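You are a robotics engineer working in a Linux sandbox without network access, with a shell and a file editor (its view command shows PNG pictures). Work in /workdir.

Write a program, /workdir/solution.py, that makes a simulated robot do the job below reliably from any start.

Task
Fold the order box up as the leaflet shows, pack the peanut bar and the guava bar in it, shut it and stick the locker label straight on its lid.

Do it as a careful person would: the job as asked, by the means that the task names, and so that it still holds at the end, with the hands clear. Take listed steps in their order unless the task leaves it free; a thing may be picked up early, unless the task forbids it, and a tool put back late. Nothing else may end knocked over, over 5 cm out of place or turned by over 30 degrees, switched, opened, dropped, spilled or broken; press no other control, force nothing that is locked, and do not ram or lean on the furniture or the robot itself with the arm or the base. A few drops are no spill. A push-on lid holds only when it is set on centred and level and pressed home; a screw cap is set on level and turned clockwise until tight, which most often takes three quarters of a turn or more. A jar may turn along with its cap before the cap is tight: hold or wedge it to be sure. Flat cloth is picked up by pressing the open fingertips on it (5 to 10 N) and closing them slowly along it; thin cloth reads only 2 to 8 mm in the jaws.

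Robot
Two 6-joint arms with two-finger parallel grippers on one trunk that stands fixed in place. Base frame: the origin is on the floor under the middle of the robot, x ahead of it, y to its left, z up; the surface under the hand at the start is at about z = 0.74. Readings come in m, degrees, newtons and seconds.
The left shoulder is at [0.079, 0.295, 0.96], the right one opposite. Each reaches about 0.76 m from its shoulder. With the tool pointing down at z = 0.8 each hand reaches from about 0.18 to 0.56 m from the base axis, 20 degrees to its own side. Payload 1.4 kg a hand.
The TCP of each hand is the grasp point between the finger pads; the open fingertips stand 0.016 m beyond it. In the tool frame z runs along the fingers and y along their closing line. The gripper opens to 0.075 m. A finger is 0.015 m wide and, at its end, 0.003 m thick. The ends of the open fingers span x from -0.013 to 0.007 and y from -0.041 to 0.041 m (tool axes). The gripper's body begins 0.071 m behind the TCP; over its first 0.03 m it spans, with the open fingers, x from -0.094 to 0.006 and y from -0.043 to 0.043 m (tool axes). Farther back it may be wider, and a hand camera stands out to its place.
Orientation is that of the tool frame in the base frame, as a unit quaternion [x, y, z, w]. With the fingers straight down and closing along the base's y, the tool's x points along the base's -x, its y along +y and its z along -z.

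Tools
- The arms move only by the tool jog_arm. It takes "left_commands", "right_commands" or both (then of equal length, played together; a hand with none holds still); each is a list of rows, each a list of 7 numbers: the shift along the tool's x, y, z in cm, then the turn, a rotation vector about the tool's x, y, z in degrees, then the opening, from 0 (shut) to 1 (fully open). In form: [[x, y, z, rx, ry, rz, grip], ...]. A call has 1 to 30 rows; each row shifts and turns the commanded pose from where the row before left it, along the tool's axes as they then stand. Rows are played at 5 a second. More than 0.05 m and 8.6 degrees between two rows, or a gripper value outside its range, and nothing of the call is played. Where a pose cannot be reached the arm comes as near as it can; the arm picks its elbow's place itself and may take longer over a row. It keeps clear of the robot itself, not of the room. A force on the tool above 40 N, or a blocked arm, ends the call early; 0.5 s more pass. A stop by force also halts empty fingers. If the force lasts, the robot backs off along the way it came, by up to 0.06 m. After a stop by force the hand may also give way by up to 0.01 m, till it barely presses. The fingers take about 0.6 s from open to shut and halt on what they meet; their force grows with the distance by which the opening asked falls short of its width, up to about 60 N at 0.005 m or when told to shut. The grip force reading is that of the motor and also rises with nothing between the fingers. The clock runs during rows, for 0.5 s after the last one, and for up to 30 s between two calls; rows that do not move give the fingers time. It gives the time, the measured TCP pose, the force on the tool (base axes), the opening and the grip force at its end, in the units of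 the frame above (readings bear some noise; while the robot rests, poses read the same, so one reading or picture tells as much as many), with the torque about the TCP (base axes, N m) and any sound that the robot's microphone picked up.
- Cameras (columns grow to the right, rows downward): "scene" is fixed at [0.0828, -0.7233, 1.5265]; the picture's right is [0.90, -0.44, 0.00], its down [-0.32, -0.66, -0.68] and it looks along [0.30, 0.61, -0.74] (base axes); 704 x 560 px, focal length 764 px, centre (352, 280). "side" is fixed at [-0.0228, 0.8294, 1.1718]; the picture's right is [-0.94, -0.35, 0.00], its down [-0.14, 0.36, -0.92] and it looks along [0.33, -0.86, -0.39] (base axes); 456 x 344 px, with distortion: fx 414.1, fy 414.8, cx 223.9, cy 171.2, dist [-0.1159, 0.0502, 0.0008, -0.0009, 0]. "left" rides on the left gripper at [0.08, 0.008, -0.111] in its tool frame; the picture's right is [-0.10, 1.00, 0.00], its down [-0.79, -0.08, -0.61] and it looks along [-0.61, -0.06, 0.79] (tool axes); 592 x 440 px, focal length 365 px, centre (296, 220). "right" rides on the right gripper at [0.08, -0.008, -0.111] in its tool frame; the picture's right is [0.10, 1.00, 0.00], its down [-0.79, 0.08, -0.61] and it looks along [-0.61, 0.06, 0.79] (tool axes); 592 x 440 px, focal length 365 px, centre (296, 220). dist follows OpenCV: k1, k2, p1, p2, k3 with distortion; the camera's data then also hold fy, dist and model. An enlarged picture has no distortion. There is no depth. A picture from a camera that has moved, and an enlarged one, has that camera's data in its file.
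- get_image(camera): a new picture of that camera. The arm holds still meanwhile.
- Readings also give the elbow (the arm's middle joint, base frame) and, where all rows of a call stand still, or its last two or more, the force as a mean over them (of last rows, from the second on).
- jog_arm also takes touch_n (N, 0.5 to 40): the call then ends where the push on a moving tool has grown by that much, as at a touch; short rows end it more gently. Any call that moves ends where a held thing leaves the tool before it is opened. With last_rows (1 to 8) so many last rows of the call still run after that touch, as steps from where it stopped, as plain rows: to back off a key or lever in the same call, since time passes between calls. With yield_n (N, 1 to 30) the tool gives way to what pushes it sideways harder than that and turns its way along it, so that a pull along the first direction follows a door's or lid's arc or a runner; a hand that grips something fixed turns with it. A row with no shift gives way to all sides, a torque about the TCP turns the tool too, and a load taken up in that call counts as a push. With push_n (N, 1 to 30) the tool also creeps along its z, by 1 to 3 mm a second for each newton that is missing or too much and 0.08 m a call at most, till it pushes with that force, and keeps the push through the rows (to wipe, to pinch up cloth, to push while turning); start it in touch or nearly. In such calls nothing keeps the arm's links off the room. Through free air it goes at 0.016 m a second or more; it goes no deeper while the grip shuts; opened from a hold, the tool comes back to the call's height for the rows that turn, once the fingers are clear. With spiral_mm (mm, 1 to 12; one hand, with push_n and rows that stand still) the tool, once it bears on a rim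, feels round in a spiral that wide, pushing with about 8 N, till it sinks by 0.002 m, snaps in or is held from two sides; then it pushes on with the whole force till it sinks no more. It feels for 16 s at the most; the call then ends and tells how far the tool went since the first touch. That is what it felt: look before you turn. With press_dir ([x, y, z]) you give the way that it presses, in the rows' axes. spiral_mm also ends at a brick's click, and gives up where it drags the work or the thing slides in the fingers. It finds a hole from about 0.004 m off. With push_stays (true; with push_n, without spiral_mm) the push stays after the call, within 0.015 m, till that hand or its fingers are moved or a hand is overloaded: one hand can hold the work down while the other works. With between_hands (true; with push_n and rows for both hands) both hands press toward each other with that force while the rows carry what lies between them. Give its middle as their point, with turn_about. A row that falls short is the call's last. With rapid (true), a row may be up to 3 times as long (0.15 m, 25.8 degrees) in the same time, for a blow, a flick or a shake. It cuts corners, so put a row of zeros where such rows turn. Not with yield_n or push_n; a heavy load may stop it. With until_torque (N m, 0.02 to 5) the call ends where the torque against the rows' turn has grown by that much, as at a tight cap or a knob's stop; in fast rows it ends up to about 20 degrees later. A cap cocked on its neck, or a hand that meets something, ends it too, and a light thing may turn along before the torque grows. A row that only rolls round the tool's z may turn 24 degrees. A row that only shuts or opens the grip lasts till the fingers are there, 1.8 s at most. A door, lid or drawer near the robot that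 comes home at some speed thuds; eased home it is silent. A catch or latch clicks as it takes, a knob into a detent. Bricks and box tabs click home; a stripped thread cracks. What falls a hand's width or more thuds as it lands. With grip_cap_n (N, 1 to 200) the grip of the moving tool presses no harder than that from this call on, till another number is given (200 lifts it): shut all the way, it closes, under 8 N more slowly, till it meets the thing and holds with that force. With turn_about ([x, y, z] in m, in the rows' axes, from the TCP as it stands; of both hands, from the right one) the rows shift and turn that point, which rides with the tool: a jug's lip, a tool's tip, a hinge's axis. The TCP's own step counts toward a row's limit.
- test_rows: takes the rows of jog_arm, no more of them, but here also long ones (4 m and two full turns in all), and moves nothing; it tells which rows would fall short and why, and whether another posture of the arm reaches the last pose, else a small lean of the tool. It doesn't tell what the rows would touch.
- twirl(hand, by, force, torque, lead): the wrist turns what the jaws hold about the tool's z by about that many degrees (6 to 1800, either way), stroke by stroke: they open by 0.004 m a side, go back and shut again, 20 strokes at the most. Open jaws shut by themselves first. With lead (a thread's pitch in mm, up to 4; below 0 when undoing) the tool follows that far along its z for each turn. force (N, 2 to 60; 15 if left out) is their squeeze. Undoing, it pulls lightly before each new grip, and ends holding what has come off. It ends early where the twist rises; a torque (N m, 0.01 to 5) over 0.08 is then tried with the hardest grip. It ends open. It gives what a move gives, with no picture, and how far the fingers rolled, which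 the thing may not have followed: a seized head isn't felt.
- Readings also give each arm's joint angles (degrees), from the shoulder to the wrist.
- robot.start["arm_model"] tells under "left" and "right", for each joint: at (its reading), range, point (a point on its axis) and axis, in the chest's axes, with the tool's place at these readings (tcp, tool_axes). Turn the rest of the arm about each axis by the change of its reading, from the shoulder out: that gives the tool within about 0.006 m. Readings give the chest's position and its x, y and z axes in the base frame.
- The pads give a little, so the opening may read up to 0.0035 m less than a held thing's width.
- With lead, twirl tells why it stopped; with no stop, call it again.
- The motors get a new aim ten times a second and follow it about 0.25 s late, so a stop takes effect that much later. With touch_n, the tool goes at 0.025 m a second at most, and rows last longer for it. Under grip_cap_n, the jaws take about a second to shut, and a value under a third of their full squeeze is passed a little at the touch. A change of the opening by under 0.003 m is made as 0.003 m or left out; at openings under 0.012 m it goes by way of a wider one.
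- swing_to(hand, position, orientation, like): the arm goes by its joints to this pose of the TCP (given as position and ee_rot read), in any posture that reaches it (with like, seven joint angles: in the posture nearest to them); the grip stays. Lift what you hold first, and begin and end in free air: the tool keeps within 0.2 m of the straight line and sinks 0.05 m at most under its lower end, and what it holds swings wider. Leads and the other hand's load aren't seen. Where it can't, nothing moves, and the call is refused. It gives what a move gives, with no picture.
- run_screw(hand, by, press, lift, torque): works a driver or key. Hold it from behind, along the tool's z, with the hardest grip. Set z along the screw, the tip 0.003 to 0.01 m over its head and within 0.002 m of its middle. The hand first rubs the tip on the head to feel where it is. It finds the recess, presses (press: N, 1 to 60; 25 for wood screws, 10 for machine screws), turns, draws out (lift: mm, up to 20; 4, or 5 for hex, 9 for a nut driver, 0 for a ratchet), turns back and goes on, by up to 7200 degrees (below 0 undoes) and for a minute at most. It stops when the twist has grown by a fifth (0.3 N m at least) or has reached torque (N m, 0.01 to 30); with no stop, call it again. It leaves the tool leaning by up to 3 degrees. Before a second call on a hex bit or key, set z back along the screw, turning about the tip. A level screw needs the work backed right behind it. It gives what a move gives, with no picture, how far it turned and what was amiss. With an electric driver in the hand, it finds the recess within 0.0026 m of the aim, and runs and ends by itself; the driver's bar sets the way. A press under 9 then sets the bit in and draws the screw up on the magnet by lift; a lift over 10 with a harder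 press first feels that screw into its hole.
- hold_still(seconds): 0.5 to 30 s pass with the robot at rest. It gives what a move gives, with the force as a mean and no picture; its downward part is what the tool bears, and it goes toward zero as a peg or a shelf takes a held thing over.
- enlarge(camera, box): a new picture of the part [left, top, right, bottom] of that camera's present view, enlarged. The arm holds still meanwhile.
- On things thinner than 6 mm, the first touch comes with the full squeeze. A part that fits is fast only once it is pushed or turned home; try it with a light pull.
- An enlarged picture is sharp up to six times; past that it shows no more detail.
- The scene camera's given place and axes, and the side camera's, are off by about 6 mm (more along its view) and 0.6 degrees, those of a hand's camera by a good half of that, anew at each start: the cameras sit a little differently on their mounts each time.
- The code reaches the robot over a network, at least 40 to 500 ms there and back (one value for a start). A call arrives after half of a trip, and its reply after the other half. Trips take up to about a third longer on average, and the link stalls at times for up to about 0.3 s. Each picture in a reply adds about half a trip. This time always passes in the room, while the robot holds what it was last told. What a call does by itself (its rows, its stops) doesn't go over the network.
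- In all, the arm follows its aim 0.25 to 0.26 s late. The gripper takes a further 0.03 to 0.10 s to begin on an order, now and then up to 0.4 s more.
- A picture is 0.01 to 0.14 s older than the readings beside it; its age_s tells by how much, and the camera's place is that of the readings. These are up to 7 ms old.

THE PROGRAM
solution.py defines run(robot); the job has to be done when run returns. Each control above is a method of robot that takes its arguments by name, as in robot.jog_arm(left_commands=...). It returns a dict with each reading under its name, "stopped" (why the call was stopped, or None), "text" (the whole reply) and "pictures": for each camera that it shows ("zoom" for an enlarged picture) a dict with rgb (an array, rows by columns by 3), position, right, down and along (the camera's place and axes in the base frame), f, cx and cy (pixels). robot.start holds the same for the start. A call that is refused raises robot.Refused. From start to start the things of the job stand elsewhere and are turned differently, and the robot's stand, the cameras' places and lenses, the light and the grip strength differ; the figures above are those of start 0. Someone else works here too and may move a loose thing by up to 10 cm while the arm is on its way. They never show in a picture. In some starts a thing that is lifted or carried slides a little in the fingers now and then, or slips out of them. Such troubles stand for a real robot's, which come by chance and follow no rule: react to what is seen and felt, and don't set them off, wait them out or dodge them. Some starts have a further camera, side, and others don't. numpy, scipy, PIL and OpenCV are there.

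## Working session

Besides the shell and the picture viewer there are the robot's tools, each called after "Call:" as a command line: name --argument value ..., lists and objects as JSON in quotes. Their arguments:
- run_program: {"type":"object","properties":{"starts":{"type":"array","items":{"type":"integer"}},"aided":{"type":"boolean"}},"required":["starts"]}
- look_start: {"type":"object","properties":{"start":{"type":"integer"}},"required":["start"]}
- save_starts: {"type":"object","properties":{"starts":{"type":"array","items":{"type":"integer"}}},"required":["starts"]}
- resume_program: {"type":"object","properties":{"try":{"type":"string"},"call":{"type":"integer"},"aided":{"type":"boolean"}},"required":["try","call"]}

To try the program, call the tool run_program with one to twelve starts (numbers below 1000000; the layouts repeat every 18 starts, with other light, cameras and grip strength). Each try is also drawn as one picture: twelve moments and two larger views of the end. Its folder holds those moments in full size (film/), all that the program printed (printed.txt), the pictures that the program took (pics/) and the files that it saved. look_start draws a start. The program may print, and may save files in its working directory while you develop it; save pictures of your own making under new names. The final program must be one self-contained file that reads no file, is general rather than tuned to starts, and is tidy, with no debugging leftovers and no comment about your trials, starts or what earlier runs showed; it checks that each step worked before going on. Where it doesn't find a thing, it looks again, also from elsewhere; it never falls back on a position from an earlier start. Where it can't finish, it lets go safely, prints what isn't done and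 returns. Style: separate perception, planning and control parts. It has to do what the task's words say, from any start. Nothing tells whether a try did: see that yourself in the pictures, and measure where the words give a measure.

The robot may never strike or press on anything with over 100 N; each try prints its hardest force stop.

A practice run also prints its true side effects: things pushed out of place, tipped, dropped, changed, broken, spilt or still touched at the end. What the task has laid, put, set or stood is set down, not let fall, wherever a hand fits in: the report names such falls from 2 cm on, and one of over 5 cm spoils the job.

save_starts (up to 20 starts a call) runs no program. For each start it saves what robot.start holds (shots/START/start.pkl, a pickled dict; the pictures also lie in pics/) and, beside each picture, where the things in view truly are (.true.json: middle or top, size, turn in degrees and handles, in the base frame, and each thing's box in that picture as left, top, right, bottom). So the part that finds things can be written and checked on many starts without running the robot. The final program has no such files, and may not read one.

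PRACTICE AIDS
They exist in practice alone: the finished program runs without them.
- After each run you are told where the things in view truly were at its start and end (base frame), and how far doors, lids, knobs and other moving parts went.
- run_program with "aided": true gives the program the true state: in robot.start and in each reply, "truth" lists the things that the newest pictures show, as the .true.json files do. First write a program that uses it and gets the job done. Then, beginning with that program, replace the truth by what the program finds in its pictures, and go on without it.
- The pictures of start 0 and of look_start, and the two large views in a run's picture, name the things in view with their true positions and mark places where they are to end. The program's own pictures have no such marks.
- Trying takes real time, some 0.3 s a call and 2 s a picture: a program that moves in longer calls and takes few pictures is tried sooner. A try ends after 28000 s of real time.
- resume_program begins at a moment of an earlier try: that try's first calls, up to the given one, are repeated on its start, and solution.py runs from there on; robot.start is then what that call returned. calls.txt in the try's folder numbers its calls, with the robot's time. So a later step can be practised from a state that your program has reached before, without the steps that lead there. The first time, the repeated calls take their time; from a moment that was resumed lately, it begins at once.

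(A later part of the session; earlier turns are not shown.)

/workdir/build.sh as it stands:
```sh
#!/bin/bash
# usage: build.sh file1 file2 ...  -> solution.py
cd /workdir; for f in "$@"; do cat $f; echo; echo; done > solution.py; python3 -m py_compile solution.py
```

Call:
run_program --starts '[216,227,118,133,163,164]' --aided true

```text
start 216: the program ran to its end; ended at 1671 s after 896 calls; force stops 1, the hardest at 40 N; side effects: none; picture: runs/136_start216/film.png
truly, at the start (base frame, m): order box middle [0.346, 0.008, 0.741], turned -71.0 degrees; peanut bar middle [0.411, 0.255, 0.748], turned 12.0 degrees; order box inside top [0.35, 0.01, 0.743], turned -71.0 degrees; guava bar middle [0.297, 0.344, 0.748], turned -157.0 degrees; locker label middle [0.268, -0.398, 0.815], turned -74.0 degrees; order box left wall top middle [0.296, 0.155, 0.741], turned to 0.0 degrees (shut 90.0, open 0.0); order box left inner wall middle [0.286, 0.185, 0.741], turned to 0.0 degrees (shut 90.0, open 0.0); order box left outer wall middle [0.306, 0.124, 0.741], turned to -0.0 degrees (shut 90.0, open 0.0); order box front wall middle [0.265, -0.019, 0.741], turned to 0.0 degrees (shut 90.0, open 0.0); order box left front ear middle [0.229, 0.09, 0.741], turned to -0.0 degrees (shut 90.0, open 0.0); order box right front ear middle [0.303, -0.127, 0.741], turned to -0.0 degrees (shut 90.0, open 0.0); order box left back ear middle [0.389, 0.144, 0.741], turned to 0.0 degrees (shut 90.0, open 0.0); order box right outer wall middle [0.386, -0.107, 0.741], turned to -0.0 degrees (shut 90.0, open 0.0); order box right wall top middle [0.396, -0.138, 0.741], turned to 0.0 degrees (shut 90.0, open 0.0); order box left lid wing middle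 [0.474, 0.161, 0.741], turned to 0.0 degrees (shut 90.0, open 0.0); order box back wall middle [0.427, 0.036, 0.741], turned to -0.0 degrees (shut 90.0, open 0.0)
truly, at the end (base frame, m): order box middle [0.378, 0.025, 0.741], turned -74.0 degrees; peanut bar middle [0.392, -0.003, 0.751], turned 106.0 degrees; order box inside top [0.382, 0.027, 0.743], turned -74.0 degrees; guava bar middle [0.375, 0.059, 0.751], turned -74.0 degrees; locker label middle [0.379, 0.027, 0.799], turned -73.0 degrees; label feeder middle [0.326, -0.382, 0.777], turned -74.0 degrees; order box left wall top middle [0.354, 0.112, 0.8], turned to 87.2 degrees (shut 90.0, open 0.0); order box left outer wall middle [0.353, 0.115, 0.771], turned to 89.5 degrees (shut 90.0, open 0.0); order box left back ear middle [0.384, 0.121, 0.769], turned to 89.5 degrees (shut 90.0, open 0.0); order box left inner wall middle [0.355, 0.109, 0.771], turned to 92.1 degrees (shut 90.0, open 0.0); order box left lid wing middle [0.357, 0.103, 0.776], turned to 94.7 degrees (shut 90.0, open 0.0); order box left front ear middle [0.323, 0.103, 0.769], turned to 89.5 degrees (shut 90.0, open 0.0); order box right wall top middle [0.403, -0.061, 0.8], turned to 89.1 degrees (shut 90.0, open 0.0); order box right front ear middle [0.372, -0.07, 0.769], turned to 89.5 degrees (shut 90.0, open 0.0); order box right outer wall middle [0.404, -0.065, 0.771], turned to 89.5 degrees (shut 90.0, open 0.0); order box right inner wall middle [0.402, -0.058, 0.771], turned to 90.2 degrees (shut 90.0, open 0.0)
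truly, parts that move: order box left wall top turns from 90 (shut) to 0 (open) degrees: 0 at the start, -0.3 to 93.6 on the way, 87.2 at the end; order box left inner wall turns from 90 (shut) to 0 (open) degrees: 0 at the start, 0 to 109.7 on the way, 92.1 at the end; order box left outer wall turns from 90 (shut) to 0 (open) degrees: -0 at the start, -0 to 90.5 on the way, 89.5 at the end; order box front wall turns from 90 (shut) to 0 (open) degrees: 0 at the start, 0 to 146.8 on the way, 89.3 at the end; order box left front ear turns from 90 (shut) to 0 (open) degrees: -0 at the start, -27.9 to 155.3 on the way, 89.5 at the end; order box right front ear turns from 90 (shut) to 0 (open) degrees: -0 at the start, -27.9 to 157.4 on the way, 89.5 at the end; order box left back ear turns from 90 (shut) to 0 (open) degrees: 0 at the start, -32 to 155.3 on the way, 89.5 at the end; order box right outer wall turns from 90 (shut) to 0 (open) degrees: -0 at the start, -0 to 90.5 on the way, 89.5 at the end

start 227: the program ran to its end; ended at 1649 s after 982 calls; force stops 1, the hardest at 40 N; side effects: none; picture: runs/136_start227/film.png
truly, at the start (base frame, m): order box middle [0.448, 0.087, 0.741], turned -124.0 degrees; peanut bar middle [0.548, 0.399, 0.748], turned 54.0 degrees; order box inside top [0.452, 0.085, 0.743], turned -124.0 degrees; guava bar middle [0.569, 0.546, 0.748], turned -37.0 degrees; locker label middle [0.376, -0.263, 0.815], turned -78.0 degrees; order box right inner wall middle [0.344, -0.068, 0.741], turned to 0.0 degrees (shut 90.0, open 0.0); order box right wall top middle [0.362, -0.041, 0.741], turned to 0.0 degrees (shut 90.0, open 0.0); order box right front ear middle [0.314, 0.039, 0.741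], turned to -0.0 degrees (shut 90.0, open 0.0); order box right outer wall middle [0.38, -0.014, 0.741], turned to -0.0 degrees (shut 90.0, open 0.0); order box right back ear middle [0.454, -0.055, 0.741], turned to 0.0 degrees (shut 90.0, open 0.0); order box front wall middle [0.377, 0.135, 0.741], turned to 0.0 degrees (shut 90.0, open 0.0); label feeder middle [0.435, -0.251, 0.777], turned -78.0 degrees; order box back wall middle [0.519, 0.04, 0.741], turned to -0.0 degrees (shut 90.0, open 0.0); order box right lid wing middle [0.532, -0.093, 0.741], turned to 0.0 degrees (shut 90.0, open 0.0); order box lid middle [0.589, -0.007, 0.741], turned to -0.0 degrees (shut 90.0, open 0.0); order box left front ear middle [0.442, 0.23, 0.741], turned to -0.0 degrees (shut 90.0, open 0.0)
truly, at the end (base frame, m): order box middle [0.403, 0.11, 0.741], turned -61.0 degrees; peanut bar middle [0.418, 0.084, 0.751], turned 120.0 degrees; order box inside top [0.407, 0.112, 0.743], turned -61.0 degrees; guava bar middle [0.385, 0.138, 0.751], turned -61.0 degrees; locker label middle [0.406, 0.111, 0.799], turned -61.0 degrees; label feeder middle [0.435, -0.251, 0.777], turned -78.0 degrees; order box left wall top middle [0.359, 0.189, 0.8], turned to 89.8 degrees (shut 90.0, open 0.0); order box left back ear middle [0.386, 0.204, 0.769], turned to 89.5 degrees (shut 90.0, open 0.0); order box left outer wall middle [0.357, 0.192, 0.771], turned to 89.5 degrees (shut 90.0, open 0.0); order box left lid wing middle [0.364, 0.18, 0.776], turned to 94.5 degrees (shut 90.0, open 0.0); order box left inner wall middle [0.361, 0.185, 0.771], turned to 89.5 degrees (shut 90.0, open 0.0); order box left front ear middle [0.331, 0.173, 0.769], turned to 89.5 degrees (shut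 90.0, open 0.0); order box lid middle [0.403, 0.11, 0.797], turned to 91.2 degrees (shut 90.0, open 0.0); order box back wall middle [0.452, 0.138, 0.771], turned to 91.2 degrees (shut 90.0, open 0.0); order box tuck flap middle [0.356, 0.084, 0.769], turned to 88.3 degrees (shut 90.0, open 0.0); order box front wall middle [0.354, 0.082, 0.77], turned to 89.3 degrees (shut 90.0, open 0.0)
truly, parts that move: order box right inner wall turns from 90 (shut) to 0 (open) degrees: 0 at the start, 0 to 109.4 on the way, 89.5 at the end; order box right wall top turns from 90 (shut) to 0 (open) degrees: 0 at the start, 0 to 99.6 on the way, 89.8 at the end; order box right front ear turns from 90 (shut) to 0 (open) degrees: -0 at the start, -33.9 to 151.7 on the way, 89.5 at the end; order box right outer wall turns from 90 (shut) to 0 (open) degrees: -0 at the start, -0 to 90.4 on the way, 89.5 at the end; order box right back ear turns from 90 (shut) to 0 (open) degrees: 0 at the start, -30 to 151.1 on the way, 89.5 at the end; order box front wall turns from 90 (shut) to 0 (open) degrees: 0 at the start, 0 to 148.1 on the way, 89.3 at the end; order box back wall turns from 90 (shut) to 0 (open) degrees: -0 at the start, -0 to 148.6 on the way, 91.2 at the end; order box right lid wing turns from 90 (shut) to 0 (open) degrees: 0 at the start, 0 to 160.7 on the way, 96 at the end

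start 118: the program ran to its end; ended at 1519 s after 968 calls; force stops 1, the hardest at 40 N; side effects: none; picture: runs/136_start118/film.png
truly, at the start (base frame, m): order box middle [0.33, 0.119, 0.741], turned -85.0 degrees; peanut bar middle [0.372, 0.364, 0.748], turned -136.0 degrees; order box inside top [0.334, 0.12, 0.743], turned -85.0 degrees; guava bar middle [0.349, 0.477, 0.748], turned -62.0 degrees; locker label middle [0.383, -0.28, 0.815], turned -60.0 degrees; order box left wall top middle [0.316, 0.274, 0.742], turned to 0.0 degrees (shut 90.0, open 0.0); order box right front ear middle [0.255, -0.002, 0.742], turned to 0.0 degrees (shut 90.0, open 0.0); order box left inner wall middle [0.314, 0.305, 0.742], turned to 0.0 degrees (shut 90.0, open 0.0); order box left outer wall middle [0.319, 0.241, 0.742], turned to -0.0 degrees (shut 90.0, open 0.0); order box left front ear middle [0.236, 0.227, 0.742], turned to -0.0 degrees (shut 90.0, open 0.0); order box right outer wall middle [0.34, -0.003, 0.742], turned to 0.0 degrees (shut 90.0, open 0.0); order box front wall middle [0.245, 0.112, 0.742], turned to 0.0 degrees (shut 90.0, open 0.0); order box right wall top middle [0.343, -0.035, 0.742], turned to 0.0 degrees (shut 90.0, open 0.0); order box left back ear middle [0.404, 0.241, 0.742], turned to 0.0 degrees (shut 90.0, open 0.0); order box right inner wall middle [0.345, -0.067, 0.742], turned to 0.0 degrees (shut 90.0, open 0.0); order box right back ear middle [0.423, 0.012, 0.741], turned to 0.0 degrees (shut 90.0, open 0.0)
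truly, at the end (base frame, m): order box middle [0.407, 0.117, 0.741], turned -65.0 degrees; peanut bar middle [0.422, 0.088, 0.751], turned -66.0 degrees; order box inside top [0.411, 0.118, 0.743], turned -65.0 degrees; guava bar middle [0.392, 0.146, 0.751], turned -65.0 degrees; locker label middle [0.409, 0.118, 0.799], turned -64.0 degrees; label feeder middle [0.435, -0.249, 0.777], turned -60.0 degrees; order box left wall top middle [0.369, 0.199, 0.8], turned to 86.8 degrees (shut 90.0, open 0.0); order box left front ear middle [0.34, 0.185, 0.769], turned to 89.5 degrees (shut 90.0, open 0.0); order box left outer wall middle [0.368, 0.202, 0.771], turned to 89.5 degrees (shut 90.0, open 0.0); order box left lid wing middle [0.373, 0.191, 0.776], turned to 90.0 degrees (shut 90.0, open 0.0); order box left inner wall middle [0.371, 0.195, 0.771], turned to 92.5 degrees (shut 90.0, open 0.0); order box left back ear middle [0.397, 0.212, 0.769], turned to 89.5 degrees (shut 90.0, open 0.0); order box lid middle [0.408, 0.117, 0.797], turned to 91.3 degrees (shut 90.0, open 0.0); order box front wall middle [0.356, 0.093, 0.77], turned to 89.3 degrees (shut 90.0, open 0.0); order box tuck flap middle [0.359, 0.094, 0.769], turned to 88.2 degrees (shut 90.0, open 0.0); order box right front ear middle [0.416, 0.022, 0.769], turned to 89.5 degrees (shut 90.0, open 0.0)
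truly, parts that move: order box left wall top turns from 90 (shut) to 0 (open) degrees: 0 at the start, -0.2 to 97.7 on the way, 86.8 at the end; order box right front ear turns from 90 (shut) to 0 (open) degrees: 0 at the start, -31.2 to 150.2 on the way, 89.5 at the end; order box left inner wall turns from 90 (shut) to 0 (open) degrees: 0 at the start, -0.1 to 109.4 on the way, 92.5 at the end; order box left outer wall turns from 90 (shut) to 0 (open) degrees: -0 at the start, -0 to 90.4 on the way, 89.5 at the end; order box left front ear turns from 90 (shut) to 0 (open) degrees: -0 at the start, -31.2 to 155.5 on the way, 89.5 at the end; order box right outer wall turns from 90 (shut) to 0 (open) degrees: 0 at the start, 0 to 90.4 on the way, 89.5 at the end; order box front wall turns from 90 (shut) to 0 (open) degrees: 0 at the start, 0 to 147.6 on the way, 89.3 at the end; order box right wall top turns from 90 (shut) to 0 (open) degrees: 0 at the start, 0 to 98.6 on the way, 90.9 at the end

start 133: the program ran to its end; ended at 1906 s after 965 calls; force stops 0; side effects: none; picture: runs/136_start133/film.png
truly, at the start (base frame, m): order box middle [0.375, -0.113, 0.741], turned -105.0 degrees; peanut bar middle [0.368, 0.25, 0.748], turned 167.0 degrees; order box inside top [0.379, -0.114, 0.743], turned -105.0 degrees; guava bar middle [0.535, 0.125, 0.748], turned -66.0 degrees; locker label middle [0.565, -0.361, 0.815], turned -119.0 degrees; order box left front ear middle [0.323, 0.019, 0.741], turned to -0.0 degrees (shut 90.0, open 0.0); order box right front ear middle [0.264, -0.203, 0.741], turned to -0.0 degrees (shut 90.0, open 0.0); order box front wall middle [0.292, -0.091, 0.741], turned to 0.0 degrees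 (shut 90.0, open 0.0); order box right outer wall middle [0.344, -0.231, 0.741], turned to -0.0 degrees (shut 90.0, open 0.0); order box left outer wall middle [0.406, 0.005, 0.741], turned to -0.0 degrees (shut 90.0, open 0.0); order box left wall top middle [0.414, 0.037, 0.741], turned to 0.0 degrees (shut 90.0, open 0.0); order box right wall top middle [0.335, -0.263, 0.741], turned to 0.0 degrees (shut 90.0, open 0.0); order box left inner wall middle [0.422, 0.067, 0.741], turned to 0.0 degrees (shut 90.0, open 0.0); order box right inner wall middle [0.327, -0.294, 0.741], turned to 0.0 degrees (shut 90.0, open 0.0); order box right back ear middle [0.427, -0.246, 0.741], turned to 0.0 degrees (shut 90.0, open 0.0); order box back wall middle [0.458, -0.135, 0.741], turned to -0.0 degrees (shut 90.0, open 0.0)
truly, at the end (base frame, m): order box middle [0.393, 0.024, 0.741], turned -93.0 degrees; peanut bar middle [0.392, -0.007, 0.751], turned 88.0 degrees; order box inside top [0.397, 0.024, 0.743], turned -93.0 degrees; guava bar middle [0.4, 0.056, 0.751], turned -93.0 degrees; locker label middle [0.392, 0.022, 0.799], turned -93.0 degrees; order box right wall top middle [0.389, -0.066, 0.799], turned to 90.7 degrees (shut 90.0, open 0.0); order box right back ear middle [0.42, -0.067, 0.769], turned to 89.5 degrees (shut 90.0, open 0.0); order box right outer wall middle [0.389, -0.069, 0.771], turned to 89.5 degrees (shut 90.0, open 0.0); order box right inner wall middle [0.389, -0.062, 0.771], turned to 88.5 degrees (shut 90.0, open 0.0); order box right lid wing middle [0.39, -0.056, 0.776], turned to 95.8 degrees (shut 90.0, open 0.0); order box right front ear middle [0.357, -0.064, 0.769], turned to 89.5 degrees (shut 90.0, open 0.0); order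 box left wall top middle [0.397, 0.114, 0.8], turned to 87.2 degrees (shut 90.0, open 0.0); order box left front ear middle [0.365, 0.116, 0.769], turned to 89.5 degrees (shut 90.0, open 0.0); order box left outer wall middle [0.397, 0.118, 0.771], turned to 89.5 degrees (shut 90.0, open 0.0); order box left inner wall middle [0.397, 0.11, 0.771], turned to 92.1 degrees (shut 90.0, open 0.0); order box left lid wing middle [0.397, 0.104, 0.776], turned to 95.0 degrees (shut 90.0, open 0.0)
truly, parts that move: order box left front ear turns from 90 (shut) to 0 (open) degrees: -0 at the start, -27.9 to 152.3 on the way, 89.5 at the end; order box right front ear turns from 90 (shut) to 0 (open) degrees: -0 at the start, -27.9 to 153.7 on the way, 89.5 at the end; order box front wall turns from 90 (shut) to 0 (open) degrees: 0 at the start, 0 to 147 on the way, 89.3 at the end; order box right outer wall turns from 90 (shut) to 0 (open) degrees: -0 at the start, -0 to 90.4 on the way, 89.5 at the end; order box left outer wall turns from 90 (shut) to 0 (open) degrees: -0 at the start, -0 to 90.5 on the way, 89.5 at the end; order box left wall top turns from 90 (shut) to 0 (open) degrees: 0 at the start, -0.1 to 98.9 on the way, 87.2 at the end; order box right wall top turns from 90 (shut) to 0 (open) degrees: 0 at the start, -0.3 to 97.2 on the way, 90.7 at the end; order box left inner wall turns from 90 (shut) to 0 (open) degrees: 0 at the start, 0 to 109.8 on the way, 92.1 at the end

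start 163: the program ran to its end; ended at 1431 s after 979 calls; force stops 0; side effects: none; picture: runs/136_start163/film.png
truly, at the start (base frame, m): order box middle [0.265, 0.152, 0.741], turned -100.0 degrees; peanut bar middle [0.433, 0.394, 0.748], turned -55.0 degrees; order box inside top [0.269, 0.151, 0.743], turned -100.0 degrees; guava bar middle [0.232, 0.493, 0.748], turned -31.0 degrees; locker label middle [0.44, -0.245, 0.815], turned -91.0 degrees; order box right outer wall middle [0.243, 0.032, 0.741], turned to -0.0 degrees (shut 90.0, open 0.0); order box right wall top middle [0.237, 0.0, 0.741], turned to 0.0 degrees (shut 90.0, open 0.0); order box right back ear middle [0.327, 0.024, 0.741], turned to 0.0 degrees (shut 90.0, open 0.0); order box right inner wall middle [0.232, -0.032, 0.741], turned to 0.0 degrees (shut 90.0, open 0.0); order box right front ear middle [0.162, 0.054, 0.741], turned to -0.0 degrees (shut 90.0, open 0.0); order box back wall middle [0.35, 0.137, 0.741], turned to -0.0 degrees (shut 90.0, open 0.0); order box front wall middle [0.181, 0.167, 0.741], turned to 0.0 degrees (shut 90.0, open 0.0); order box right lid wing middle [0.414, 0.02, 0.741], turned to 0.0 degrees (shut 90.0, open 0.0); order box left inner wall middle [0.299, 0.336, 0.741], turned to 0.0 degrees (shut 90.0, open 0.0); order box left wall top middle [0.293, 0.304, 0.741], turned to 0.0 degrees (shut 90.0, open 0.0); order box left outer wall middle [0.287, 0.273, 0.741], turned to -0.0 degrees (shut 90.0, open 0.0)
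truly, at the end (base frame, m): order box middle [0.383, 0.102, 0.741], turned -91.0 degrees; peanut bar middle [0.383, 0.071, 0.751], turned -92.0 degrees; order box inside top [0.387, 0.101, 0.743], turned -91.0 degrees; guava bar middle [0.383, 0.135, 0.751], turned -91.0 degrees; locker label middle [0.382, 0.098, 0.799], turned -92.0 degrees; order box left wall top middle [0.384, 0.192, 0.8], turned to 90.4 degrees (shut 90.0, open 0.0); order box left front ear middle [0.352, 0.192, 0.77], turned to 89.5 degrees (shut 90.0, open 0.0); label feeder middle [0.5, -0.246, 0.777], turned -91.0 degrees; order box left outer wall middle [0.384, 0.195, 0.771], turned to 89.5 degrees (shut 90.0, open 0.0); order box left lid wing middle [0.384, 0.183, 0.776], turned to 91.8 degrees (shut 90.0, open 0.0); order box left inner wall middle [0.384, 0.188, 0.771], turned to 88.9 degrees (shut 90.0, open 0.0); order box front wall middle [0.326, 0.103, 0.77], turned to 89.2 degrees (shut 90.0, open 0.0); order box tuck flap middle [0.329, 0.103, 0.769], turned to 88.4 degrees (shut 90.0, open 0.0); order box left back ear middle [0.415, 0.191, 0.769], turned to 89.5 degrees (shut 90.0, open 0.0); order box lid middle [0.383, 0.101, 0.797], turned to 91.2 degrees (shut 90.0, open 0.0); order box right wall top middle [0.381, 0.011, 0.8], turned to 89.4 degrees (shut 90.0, open 0.0)
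truly, parts that move: order box right outer wall turns from 90 (shut) to 0 (open) degrees: -0 at the start, -0 to 90.5 on the way, 89.5 at the end; order box right wall top turns from 90 (shut) to 0 (open) degrees: 0 at the start, -0.1 to 98.8 on the way, 89.4 at the end; order box right back ear turns from 90 (shut) to 0 (open) degrees: 0 at the start, -27.8 to 163.5 on the way, 89.5 at the end; order box right inner wall turns from 90 (shut) to 0 (open) degrees: 0 at the start, 0 to 99.7 on the way, 89.9 at the end; order box right front ear turns from 90 (shut) to 0 (open) degrees: -0 at the start, -45.2 to 153.5 on the way, 89.5 at the end; order box back wall turns from 90 (shut) to 0 (open) degrees: -0 at the start, -0 to 147.7 on the way, 91.2 at the end; order box front wall turns from 90 (shut) to 0 (open) degrees: 0 at the start, 0 to 151 on the way, 89.2 at the end; order box right lid wing turns from 90 (shut) to 0 (open) degrees: 0 at the start, 0 to 158.7 on the way, 94.8 at the end

start 164: the program ran to its end; ended at 1577 s after 967 calls; force stops 1, the hardest at 40 N; side effects: none; picture: runs/136_start164/film.png
truly, at the start (base frame, m): order box middle [0.505, -0.015, 0.741], turned 50.0 degrees; peanut bar middle [0.351, 0.287, 0.748], turned -108.0 degrees; order box inside top [0.502, -0.013, 0.743], turned 50.0 degrees; guava bar middle [0.509, 0.317, 0.748], turned 155.0 degrees; locker label middle [0.495, -0.291, 0.815], turned -90.0 degrees; order box tuck flap middle [0.314, 0.146, 0.741], turned to -0.0 degrees (shut 90.0, open 0.0); order box left inner wall middle [0.385, -0.158, 0.741], turned to 0.0 degrees (shut 90.0, open 0.0); order box left back ear middle [0.367, -0.049, 0.741], turned to 0.0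 degrees (shut 90.0, open 0.0); order box left wall top middle [0.405, -0.134, 0.741], turned to 0.0 degrees (shut 90.0, open 0.0); order box right lid wing middle [0.441, 0.174, 0.741], turned to 0.0 degrees (shut 90.0, open 0.0); order box left outer wall middle [0.426, -0.109, 0.741], turned to -0.0 degrees (shut 90.0, open 0.0); order box lid middle [0.376, 0.094, 0.741], turned to -0.0 degrees (shut 90.0, open 0.0); order box left lid wing middle [0.308, 0.016, 0.741], turned to 0.0 degrees (shut 90.0, open 0.0); order box left front ear middle [0.495, -0.157, 0.741], turned to -0.0 degrees (shut 90.0, open 0.0); order box right back ear middle [0.515, 0.127, 0.741], turned to 0.0 degrees (shut 90.0, open 0.0); order box back wall middle [0.44, 0.04, 0.741], turned to -0.0 degrees (shut 90.0, open 0.0)
truly, at the end (base frame, m): order box middle [0.394, 0.058, 0.741], turned -92.0 degrees; peanut bar middle [0.397, 0.025, 0.751], turned -93.0 degrees; order box inside top [0.398, 0.058, 0.743], turned -92.0 degrees; guava bar middle [0.396, 0.09, 0.751], turned 87.0 degrees; locker label middle [0.391, 0.055, 0.799], turned -92.0 degrees; order box left wall top middle [0.397, 0.148, 0.8], turned to 88.1 degrees (shut 90.0, open 0.0); order box left front ear middle [0.365, 0.149, 0.77], turned to 89.5 degrees (shut 90.0, open 0.0); order box left outer wall middle [0.397, 0.151, 0.771], turned to 89.5 degrees (shut 90.0, open 0.0); order box left inner wall middle [0.396, 0.144, 0.771], turned to 91.2 degrees (shut 90.0, open 0.0); order box left lid wing middle [0.397, 0.138, 0.776], turned to 94.7 degrees (shut 90.0, open 0.0); order box right wall top middle [0.391, -0.032, 0.8], turned to 88.7 degrees (shut 90.0, open 0.0); order box left back ear middle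 [0.428, 0.147, 0.769], turned to 89.5 degrees (shut 90.0, open 0.0); order box right front ear middle [0.359, -0.031, 0.77], turned to 89.5 degrees (shut 90.0, open 0.0); order box right outer wall middle [0.39, -0.036, 0.771], turned to 89.5 degrees (shut 90.0, open 0.0); order box right inner wall middle [0.391, -0.029, 0.771], turned to 90.6 degrees (shut 90.0, open 0.0); order box right lid wing middle [0.391, -0.022, 0.776], turned to 96.6 degrees (shut 90.0, open 0.0)
truly, parts that move: order box tuck flap turns from 90 (shut) to 0 (open) degrees: -0 at the start, -0 to 134.6 on the way, 88.4 at the end; order box left inner wall turns from 90 (shut) to 0 (open) degrees: 0 at the start, 0 to 110.3 on the way, 91.2 at the end; order box left back ear turns from 90 (shut) to 0 (open) degrees: 0 at the start, -27.8 to 155.5 on the way, 89.5 at the end; order box left wall top turns from 90 (shut) to 0 (open) degrees: 0 at the start, -0.2 to 98.8 on the way, 88.1 at the end; order box right lid wing turns from 90 (shut) to 0 (open) degrees: 0 at the start, 0 to 161.6 on the way, 96.6 at the end; order box left outer wall turns from 90 (shut) to 0 (open) degrees: -0 at the start, -4.5 to 90.4 on the way, 89.5 at the end; order box lid turns from 90 (shut) to 0 (open) degrees: -0 at the start, -4.1 to 91.2 on the way, 91.2 at the end; order box left lid wing turns from 90 (shut) to 0 (open) degrees: 0 at the start, 0 to 158.5 on the way, 94.7 at the end
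```

```bash
cd /workdir && python3 sm.py 136 16 21 | cut -c1-1500; for d in runs/136_*; do echo $d; grep -h "^20 " $d/trace.txt | awk '{print $2,$3,$NF}' | grep -E "o[0-3]/" | head -7 | tr '\n' ';'; echo; done
```

```text
S118: [16]; #697 weak_tuck_folds L c0.3; tuck=25; [17]; #710 wing_folds L c2.8 margin3; back=90; lw=90; [18]; #755 wing_folds R c4.3; rw=101; [19]; #801 tuck_folds R c0.1; box 372,103,-1.7 tuck=67; BOXTO 380,105,30.0; #821 box_returns L c0.0; box 383,103,28.4; #836 lid_shuts L 25 c0.5 front:5@9; lid=6 tuck=116; **19@852 the tuck flap isn't bent far enough; lid=2 tuck=69(!117); #861 lid_shuts L 15 c0.8 front:5@9; box 389,106,27.0 lid=13 tuck=116; box 403,110,25.4 lid=75 tuck=104(!115); box 408,113,24.6 lid=91(!86) tuck=88(!100) rw=97?; [20]; #904 label_takes R c0.6 margin7; spot right label 384,-283,30.9 E2.8,1.1,1.3 z4; regain right -4,-2,-5; #914 beside L None c0.9; held true -7,-1,-1 yaw 0.1 tilt 41 seen -8,-1,-0 yaw/roll-0.1,-0.5; rw=100; #924 beside L c3.6; rw=97?; spot scene label None; spot side label 410,109,24.7 E0.2,-4.9,-0.9 z-0; [21]; #943 label_presses L 0 c0.0; rw=100; rw=97?; spot scene label None; spot side label 410,109,24.7 E0.1,-4.7,-0.9 z-0; DONE; FINAL label 2,0,57 yaw 1 tilt 2 lt=87; 1516s real 2063 cpu 89 pics 489
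S133: [16]; #706 weak_tuck_folds L c0.3; tuck=25; [17]; #718 wing_folds L c3.0; regain right -3,-6,-5; lw=-3?; box 382,27,-2.1 lw=0; lw=95; [18]; BOXTO 364,30,12.0; #764 box_returns L c0.0; box 364,29,10.9; #781 wing_folds R c2.3; rw=96; [19]; #826 tuck_folds L c0.1; box 361,27,11.0 tuck=72?; BOXTO 384,30,0.0; #847 box_returns L c0.0; box 385,24,-1.0; #865 lid_shuts L 25 c0.5 front:5@9; front=88?; lid=3 tuck=126; front=89 back=91 lid=77; box 392,22,-1.4 lid=86? tuck=89?; [20]; #908 label_takes R c0.1; spot right label 562,-363,-28.9 E-0.6,0.9,0.2 z-0; #914 beside L None c1.3 margin6; held true -2,-1,3 yaw 0.2 tilt 40 seen -4,1,2 yaw/roll-0.0,-0.5; lid=91; #924 beside L c3.7; box 390,22,-2.3; spot scene label 390,21,-3.4 E-0.6,1.3,-0.3 z-0; [21]; #943 label_presses L 0 c0.0; spot scene label 390,21,-3.4 E-0.7,1.2,-0.4 z-0; DONE; FINAL label -1,-2,57 yaw 0 tilt 3 lw=95 lt=87 rw=96; 1900s real 2419 cpu 104 pics 485
S163: [16]; #728 weak_tuck_folds L c0.4; back=90? tuck=25; [17]; #740 wing_folds L c4.4 margin6; lw=92; [18]; BOXTO 384,135,-12.0; #784 box_returns L c0.0; box 383,137,-12.1; #799 wing_folds R c2.3; regain right 4,-4,0; rw=95; [19]; BOXTO 384,105,0.0; #845 box_returns L c0.0; box 386,104,-0.8; #860 tuck_folds R c0.1; tuck=67; #880 lid_shuts L 25 c0.9 front:3@9 margin8; lid=3 tuck=124; lid=76 tuck=130; box 395,105,-0.7 back=92? lid=91(!86) tuck=88 rw=46?; [20]; #921 label_takes R c0.1; spot right label 455,-241,-0.6 E1.7,0.7,0.1 z1; #928 beside L None c2.2 margin2; held true -4,-3,2 yaw -1.4 tilt 40 seen -3,-1,2 yaw/roll-1.5,-0.6; rw=95(!46); #940 beside L c3.6; rw=46?; spot scene label 394,99,-1.3 E0.2,-2.1,0.4 z-1; [21]; #959 label_presses L 0 c0.0; rw=95(!46); rw=46?; spot scene label 394,99,-1.3 E0.2,-2.0,0.4 z-1; DONE; FINAL label -1,-4,57 yaw -1 tilt 3; 1429s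 real 1975 cpu 94 pics 482
S164: [16]; #751 weak_tuck_folds L c0.2; box 387,61,-1.3 tuck=25; [17]; #763 wing_folds L c2.7; back=90; tuck=22?; tuck=25 lw=95; [18]; #808 wing_folds R c4.0; rw=97; [19]; #852 tuck_folds L c0.1; box 385,61,-1.4 tuck=68; #872 lid_shuts L 25 c0.5 front:4@9; tuck=132; lid=74 tuck=130(!146); box 391,58,-1.3 lid=84? tuck=118?; [20]; #911 label_takes R c0.1; spot right label 497,-292,0.8 E0.9,-1.6,0.3 z1; #917 beside L None c1.2 margin6; held true -3,2,2 yaw -1.5 tilt 40 seen -2,3,-1 yaw/roll-1.2,-2.2; lid=91 tuck=88; #929 beside L c3.1; spot scene label 390,57,-1.8 E0.3,2.4,-0.3 z-0; [21]; #947 label_presses L 0 c0.0; spot scene label 390,57,-1.9 E0.3,2.4,-0.3 z-0; DONE; FINAL label -3,-3,57 yaw 0 tilt 2 lw=95 rw=97; 1574s real 2101 cpu 92 pics 493
S216: [16]; #641 weak_tuck_folds L c0.3; box 383,28,-1.1 tuck=27?; [17]; #653 wing_folds L c2.9; regain right -4,-5,-6; box 381,29,-1.0 lw=95; [18]; BOXTO 364,30,12.0; #700 box_returns L c0.0; box 366,28,11.0 tuck=24?; #715 wing_folds R c2.1; rw=96(!89); [19]; #759 tuck_folds R c0.1; box 375,26,15.7 tuck=69? rw=96(!83); BOXTO 384,30,15.0; #779 box_returns L c0.0; rw=85?; box 382,30,15.0 rw=96(!88); #797 lid_shuts L 25 c0.6 front:4@9; rw=96(!88); lid=4 tuck=130 rw=96(!90); back=91 lid=80 tuck=124 rw=96(!90); box 389,30,15.9 lid=85? tuck=86? rw=90?; [20]; #840 label_takes R c2.8; spot right label 281,-394,15.6 E2.9,-1.2,-0.3 z2; #846 beside L None c1.1; held true -9,0,6 yaw 0.2 tilt 56 seen -13,-1,3 yaw/roll0.3,-0.5; lid=91 tuck=88 rw=96(!90); #856 beside L c3.8; rw=90?; spot scene label None; spot side label 391,27,16.9 E0.9,-4.8,-0.0 z-1; [21]; #874 label_presses L 0 c0.0; rw=96(!90); rw=90?; spot scene label None; spot side label 391,27,16.9 E0.9,-4.8,-0.0 z-1; DONE; FINAL label 1,1,57 yaw 1 tilt 2 lw=95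 lt=87; 1666s real 2200 cpu 110 pics 454
S227: [16]; #692 weak_tuck_folds L c0.2; tuck=25; [17]; #704 wing_folds L c2.3 margin5; box 379,104,-1.4; front=90 lw=95; [18]; BOXTO 384,135,-12.0; #751 box_returns L c0.0; box 377,104,-0.5; box 380,138,-11.4; #766 wing_folds R c2.3 margin6; box 378,138,-11.3; rw=72?; #816 wing_folds R c2.5 margin7; box 378,140,-10.1 front=90(!82); rw=94?; [19]; #850 tuck_folds R c0.1; front=93?; front=90 tuck=74; BOXTO 384,105,30.0; #871 box_returns L c0.0; box 385,106,29.5; #888 lid_shuts L 25 c0.6 front:4@9; lid=3 tuck=132; box 384,104,29.6 back=91 lid=78 tuck=126; box 392,108,29.5 lid=91(!86) tuck=88(!133); [20]; #927 label_takes R c0.8 margin5; spot right label 368,-269,12.8 E-0.7,-3.4,0.4 z4; #933 beside L None c0.8; held true -4,0,-3 yaw -0.1 tilt 41 seen -5,2,1 yaw/roll-0.5,-0.9; #943 beside L c3.3; spot scene label 396,111,29.1 E0.0,2.5,-0.3 z-0; [21]; #961 label_presses L 0 c0.0; spot scene label 396,111,29.1 E0.0,2.5,-0.2 z-0; DONE; FINAL label 3,-1,57 yaw -0 tilt 2 lw=94; 1646s real 2254 cpu 97 pics 510
runs/136_start118
908 r6 o1/5;911 r15 o0/56;925 r4 o0/56;926 r15 o0/56;928 r6 o0/41;929 r4 o0/40;934 r7 o0/41;
runs/136_start133
912 r6 o0/57;913 r15 o0/57;925 r3 o0/58;926 r2 o0/58;927 r12 o0/58;929 r6 o0/46;930 r2 o0/46;
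runs/136_start163
926 r6 o0/55;927 r15 o0/55;941 r3 o0/55;942 r2 o0/55;943 r12 o0/55;945 r6 o0/44;946 r2 o0/44;
runs/136_start164
915 r6 o0/49;916 r15 o0/49;930 r3 o0/49;931 r2 o0/49;932 r2 o0/49;933 r15 o0/49;935 r6 o0/40;
runs/136_start216
844 r8 o0/60;845 r15 o0/60;857 r4 o0/60;858 r12 o0/60;860 r6 o0/43;861 r4 o0/43;866 r7 o0/43;
runs/136_start227
931 r6 o0/56;932 r15 o0/56;944 r3 o0/56;945 r2 o0/56;946 r2 o0/56;947 r12 o0/55;949 r6 o0/46;
```

```bash
cd /workdir && grep -c PRETEND runs/136_*/log.txt; ./build.sh src/*.py && rm -rf src_good5 && cp -r src src_good5 && cp solution.py solution_good5.py && md5sum solution.py && grep -nE "open\(|pickle|truth|print\(|import " solution.py; python3 -m pyflakes solution.py 2>/dev/null | head
```

```text
runs/136_start118/log.txt:0
runs/136_start133/log.txt:0
runs/136_start163/log.txt:0
runs/136_start164/log.txt:0
runs/136_start216/log.txt:0
runs/136_start227/log.txt:0
4d1288fa02c7d4650fb21445289d93ed  solution.py
8:import re
9:from contextlib import suppress
10:from copy import copy
11:from dataclasses import dataclass, field, replace
12:from functools import partial
13:from itertools import chain as in_turn, islice, product
15:import cv2
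16:import numpy as np
17:from scipy.ndimage import map_coordinates
18:from scipy.optimize import least_squares
19:from scipy.spatial.transform import Rotation
2942:        print("Stopped at '%s': %s. Not done: %s." % (stages[0][0], failure, ", ".join(stage[0] for stage in stages)))
2946:            print("The hands aren't clear: %s." % failure)
```

Call:
run_program --starts '[228,229,230,231,232,233,234,235,236,237,238,239]'

```text
start 228: the program ran to its end; ended at 1453 s after 892 calls; force stops 0; side effects: none; picture: runs/137_start228/film.png
truly, at the start (base frame, m): order box middle [0.401, 0.138, 0.741], turned -79.0 degrees; peanut bar middle [0.453, 0.428, 0.748], turned 72.0 degrees; order box inside top [0.405, 0.139, 0.743], turned -79.0 degrees; guava bar middle [0.572, 0.396, 0.748], turned 25.0 degrees; locker label middle [0.559, -0.233, 0.815], turned -71.0 degrees; order box right front ear middle [0.341, 0.009, 0.741], turned to -0.0 degrees (shut 90.0, open 0.0); order box front wall middle [0.318, 0.121, 0.741], turned to 0.0 degrees (shut 90.0, open 0.0); order box right outer wall middle [0.425, 0.018, 0.741], turned to -0.0 degrees (shut 90.0, open 0.0); order box right wall top middle [0.432, -0.014, 0.741], turned to 0.0 degrees (shut 90.0, open 0.0); order box right inner wall middle [0.438, -0.045, 0.741], turned to 0.0 degrees (shut 90.0, open 0.0); order box left front ear middle [0.296, 0.234, 0.741], turned to -0.0 degrees (shut 90.0, open 0.0); order box right back ear middle [0.506, 0.042, 0.741], turned to 0.0 degrees (shut 90.0, open 0.0); order box back wall middle [0.485, 0.155, 0.741], turned to -0.0 degrees (shut 90.0, open 0.0); order box left outer wall middle [0.377, 0.258, 0.741], turned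 to -0.0 degrees (shut 90.0, open 0.0); order box left wall top middle [0.371, 0.29, 0.741], turned to 0.0 degrees (shut 90.0, open 0.0); order box left inner wall middle [0.364, 0.321, 0.741], turned to 0.0 degrees (shut 90.0, open 0.0)
truly, at the end (base frame, m): order box middle [0.38, 0.042, 0.741], turned -92.0 degrees; peanut bar middle [0.379, 0.012, 0.751], turned 88.0 degrees; order box inside top [0.384, 0.042, 0.743], turned -92.0 degrees; guava bar middle [0.381, 0.077, 0.751], turned 88.0 degrees; locker label middle [0.378, 0.044, 0.799], turned -94.0 degrees; order box right wall top middle [0.377, -0.048, 0.8], turned to 90.3 degrees (shut 90.0, open 0.0); order box left wall top middle [0.383, 0.132, 0.8], turned to 88.2 degrees (shut 90.0, open 0.0); order box right outer wall middle [0.376, -0.051, 0.771], turned to 89.5 degrees (shut 90.0, open 0.0); order box left front ear middle [0.351, 0.133, 0.77], turned to 89.5 degrees (shut 90.0, open 0.0); order box left outer wall middle [0.383, 0.136, 0.771], turned to 89.5 degrees (shut 90.0, open 0.0); order box right inner wall middle [0.377, -0.044, 0.771], turned to 89.0 degrees (shut 90.0, open 0.0); order box right front ear middle [0.345, -0.047, 0.77], turned to 89.5 degrees (shut 90.0, open 0.0); order box right back ear middle [0.408, -0.049, 0.769], turned to 89.5 degrees (shut 90.0, open 0.0); order box right lid wing middle [0.377, -0.038, 0.776], turned to 95.5 degrees (shut 90.0, open 0.0); order box left inner wall middle [0.383, 0.128, 0.771], turned to 91.0 degrees (shut 90.0, open 0.0); order box left lid wing middle [0.383, 0.122, 0.776], turned to 94.8 degrees (shut 90.0, open 0.0)
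truly, parts that move: order box right front ear turns from 90 (shut) to 0 (open) degrees: -0 at the start, -29.1 to 153.2 on the way, 89.5 at the end; order box front wall turns from 90 (shut) to 0 (open) degrees: 0 at the start, 0 to 147.3 on the way, 89.2 at the end; order box right outer wall turns from 90 (shut) to 0 (open) degrees: -0 at the start, -0 to 90.4 on the way, 89.5 at the end; order box right wall top turns from 90 (shut) to 0 (open) degrees: 0 at the start, -0.3 to 96.9 on the way, 90.3 at the end; order box right inner wall turns from 90 (shut) to 0 (open) degrees: 0 at the start, 0 to 101.1 on the way, 89 at the end; order box left front ear turns from 90 (shut) to 0 (open) degrees: -0 at the start, -29.1 to 154.6 on the way, 89.5 at the end; order box right back ear turns from 90 (shut) to 0 (open) degrees: 0 at the start, -26.2 to 151.2 on the way, 89.5 at the end; order box back wall turns from 90 (shut) to 0 (open) degrees: -0 at the start, -0 to 147 on the way, 91.2 at the end

start 229: the program ran to its end; ended at 1332 s after 809 calls; force stops 0; side effects: none; picture: runs/137_start229/film.png
truly, at the start (base frame, m): order box middle [0.394, -0.121, 0.741], turned -113.0 degrees; peanut bar middle [0.315, 0.206, 0.748], turned -56.0 degrees; order box inside top [0.398, -0.123, 0.743], turned -113.0 degrees; guava bar middle [0.545, 0.093, 0.748], turned -110.0 degrees; locker label middle [0.522, -0.417, 0.815], turned -103.0 degrees; order box right outer wall middle [0.346, -0.234, 0.741], turned to -0.0 degrees (shut 90.0, open 0.0); order box right wall top middle [0.334, -0.264, 0.741], turned to 0.0 degrees (shut 90.0, open 0.0); order box right front ear middle [0.272, -0.194, 0.741], turned to -0.0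 degrees (shut 90.0, open 0.0); order box right inner wall middle [0.321, -0.293, 0.741], turned to 0.0 degrees (shut 90.0, open 0.0); order box right back ear middle [0.427, -0.26, 0.741], turned to 0.0 degrees (shut 90.0, open 0.0); order box front wall middle [0.316, -0.088, 0.741], turned to 0.0 degrees (shut 90.0, open 0.0); order box back wall middle [0.473, -0.155, 0.741], turned to -0.0 degrees (shut 90.0, open 0.0); order box right lid wing middle [0.511, -0.283, 0.741], turned to 0.0 degrees (shut 90.0, open 0.0); order box left front ear middle [0.361, 0.017, 0.741], turned to -0.0 degrees (shut 90.0, open 0.0); order box lid middle [0.55, -0.187, 0.741], turned to -0.0 degrees (shut 90.0, open 0.0); order box left outer wall middle [0.442, -0.009, 0.741], turned to -0.0 degrees (shut 90.0, open 0.0)
truly, at the end (base frame, m): order box middle [0.389, 0.034, 0.741], turned -90.0 degrees; peanut bar middle [0.393, 0.004, 0.751], turned -89.0 degrees; order box inside top [0.393, 0.034, 0.743], turned -90.0 degrees; guava bar middle [0.388, 0.068, 0.751], turned -89.0 degrees; locker label middle [0.389, 0.034, 0.799], turned -89.0 degrees; order box right wall top middle [0.389, -0.057, 0.799], turned to 90.9 degrees (shut 90.0, open 0.0); order box right outer wall middle [0.389, -0.06, 0.771], turned to 89.5 degrees (shut 90.0, open 0.0); order box left wall top middle [0.388, 0.124, 0.8], turned to 89.5 degrees (shut 90.0, open 0.0); order box right front ear middle [0.357, -0.057, 0.769], turned to 89.5 degrees (shut 90.0, open 0.0); order box right inner wall middle [0.389, -0.053, 0.771], turned to 88.4 degrees (shut 90.0, open 0.0); order box right lid wing middle [0.39, -0.046, 0.776], turned to 96.0 degrees (shut 90.0, open 0.0); order box right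 back ear middle [0.42, -0.056, 0.769], turned to 89.5 degrees (shut 90.0, open 0.0); order box left front ear middle [0.356, 0.124, 0.769], turned to 89.5 degrees (shut 90.0, open 0.0); order box left outer wall middle [0.388, 0.127, 0.771], turned to 89.5 degrees (shut 90.0, open 0.0); order box left inner wall middle [0.388, 0.12, 0.771], turned to 89.8 degrees (shut 90.0, open 0.0); order box left lid wing middle [0.388, 0.114, 0.776], turned to 94.9 degrees (shut 90.0, open 0.0)
truly, parts that move: order box right outer wall turns from 90 (shut) to 0 (open) degrees: -0 at the start, -0 to 90.5 on the way, 89.5 at the end; order box right wall top turns from 90 (shut) to 0 (open) degrees: 0 at the start, -0.3 to 95.4 on the way, 90.9 at the end; order box right front ear turns from 90 (shut) to 0 (open) degrees: -0 at the start, -27.9 to 154.2 on the way, 89.5 at the end; order box right inner wall turns from 90 (shut) to 0 (open) degrees: 0 at the start, 0 to 100.9 on the way, 88.4 at the end; order box right back ear turns from 90 (shut) to 0 (open) degrees: 0 at the start, -31.5 to 162 on the way, 89.5 at the end; order box front wall turns from 90 (shut) to 0 (open) degrees: 0 at the start, 0 to 147.1 on the way, 89.3 at the end; order box back wall turns from 90 (shut) to 0 (open) degrees: -0 at the start, -0 to 148.9 on the way, 91.2 at the end; order box right lid wing turns from 90 (shut) to 0 (open) degrees: 0 at the start, 0 to 160.9 on the way, 96 at the end

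start 230: the program ran to its end; ended at 1204 s after 764 calls; force stops 0; side effects: none; picture: runs/137_start230/film.png
truly, at the start (base frame, m): order box middle [0.407, 0.168, 0.741], turned -121.0 degrees; peanut bar middle [0.453, 0.456, 0.748], turned 148.0 degrees; order box inside top [0.41, 0.166, 0.743], turned -121.0 degrees; guava bar middle [0.662, 0.25, 0.748], turned 70.0 degrees; locker label middle [0.542, -0.297, 0.815], turned -110.0 degrees; order box right inner wall middle [0.311, 0.008, 0.741], turned to 0.0 degrees (shut 90.0, open 0.0); order box front wall middle [0.334, 0.212, 0.741], turned to 0.0 degrees (shut 90.0, open 0.0); order box right wall top middle [0.327, 0.036, 0.741], turned to 0.0 degrees (shut 90.0, open 0.0); order box left front ear middle [0.394, 0.31, 0.741], turned to -0.0 degrees (shut 90.0, open 0.0); order box right outer wall middle [0.344, 0.063, 0.741], turned to -0.0 degrees (shut 90.0, open 0.0); order box right front ear middle [0.276, 0.113, 0.741], turned to -0.0 degrees (shut 90.0, open 0.0); order box right back ear middle [0.42, 0.027, 0.741], turned to 0.0 degrees (shut 90.0, open 0.0); order box left outer wall middle [0.47, 0.273, 0.741], turned to -0.0 degrees (shut 90.0, open 0.0); order box left wall top middle [0.487, 0.301, 0.741], turned to 0.0 degrees (shut 90.0, open 0.0); order box left inner wall middle [0.503, 0.328, 0.741], turned to 0.0 degrees (shut 90.0, open 0.0); order box back wall middle [0.48, 0.124, 0.741], turned to -0.0 degrees (shut 90.0, open 0.0)
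truly, at the end (base frame, m): order box middle [0.39, 0.039, 0.741], turned -91.0 degrees; peanut bar middle [0.386, 0.009, 0.751], turned 89.0 degrees; order box inside top [0.394, 0.039, 0.743], turned -91.0 degrees; guava bar middle [0.395, 0.073, 0.751], turned 89.0 degrees; locker label middle [0.389, 0.041, 0.799], turned -90.0 degrees; order box right wall top middle [0.389, -0.051, 0.8], turned to 89.4 degrees (shut 90.0, open 0.0); order box left wall top middle [0.392, 0.13, 0.8], turned to 88.1 degrees (shut 90.0, open 0.0); order box right outer wall middle [0.389, -0.054, 0.771], turned to 89.5 degrees (shut 90.0, open 0.0); order box left front ear middle [0.36, 0.13, 0.77], turned to 89.5 degrees (shut 90.0, open 0.0); order box right front ear middle [0.357, -0.05, 0.77], turned to 89.5 degrees (shut 90.0, open 0.0); order box right inner wall middle [0.389, -0.047, 0.771], turned to 89.9 degrees (shut 90.0, open 0.0); order box right back ear middle [0.42, -0.051, 0.769], turned to 89.5 degrees (shut 90.0, open 0.0); order box right lid wing middle [0.39, -0.041, 0.776], turned to 94.5 degrees (shut 90.0, open 0.0); order box left outer wall middle [0.392, 0.133, 0.771], turned to 89.5 degrees (shut 90.0, open 0.0); order box left inner wall middle [0.392, 0.126, 0.771], turned to 91.1 degrees (shut 90.0, open 0.0); order box left lid wing middle [0.392, 0.119, 0.776], turned to 95.3 degrees (shut 90.0, open 0.0)
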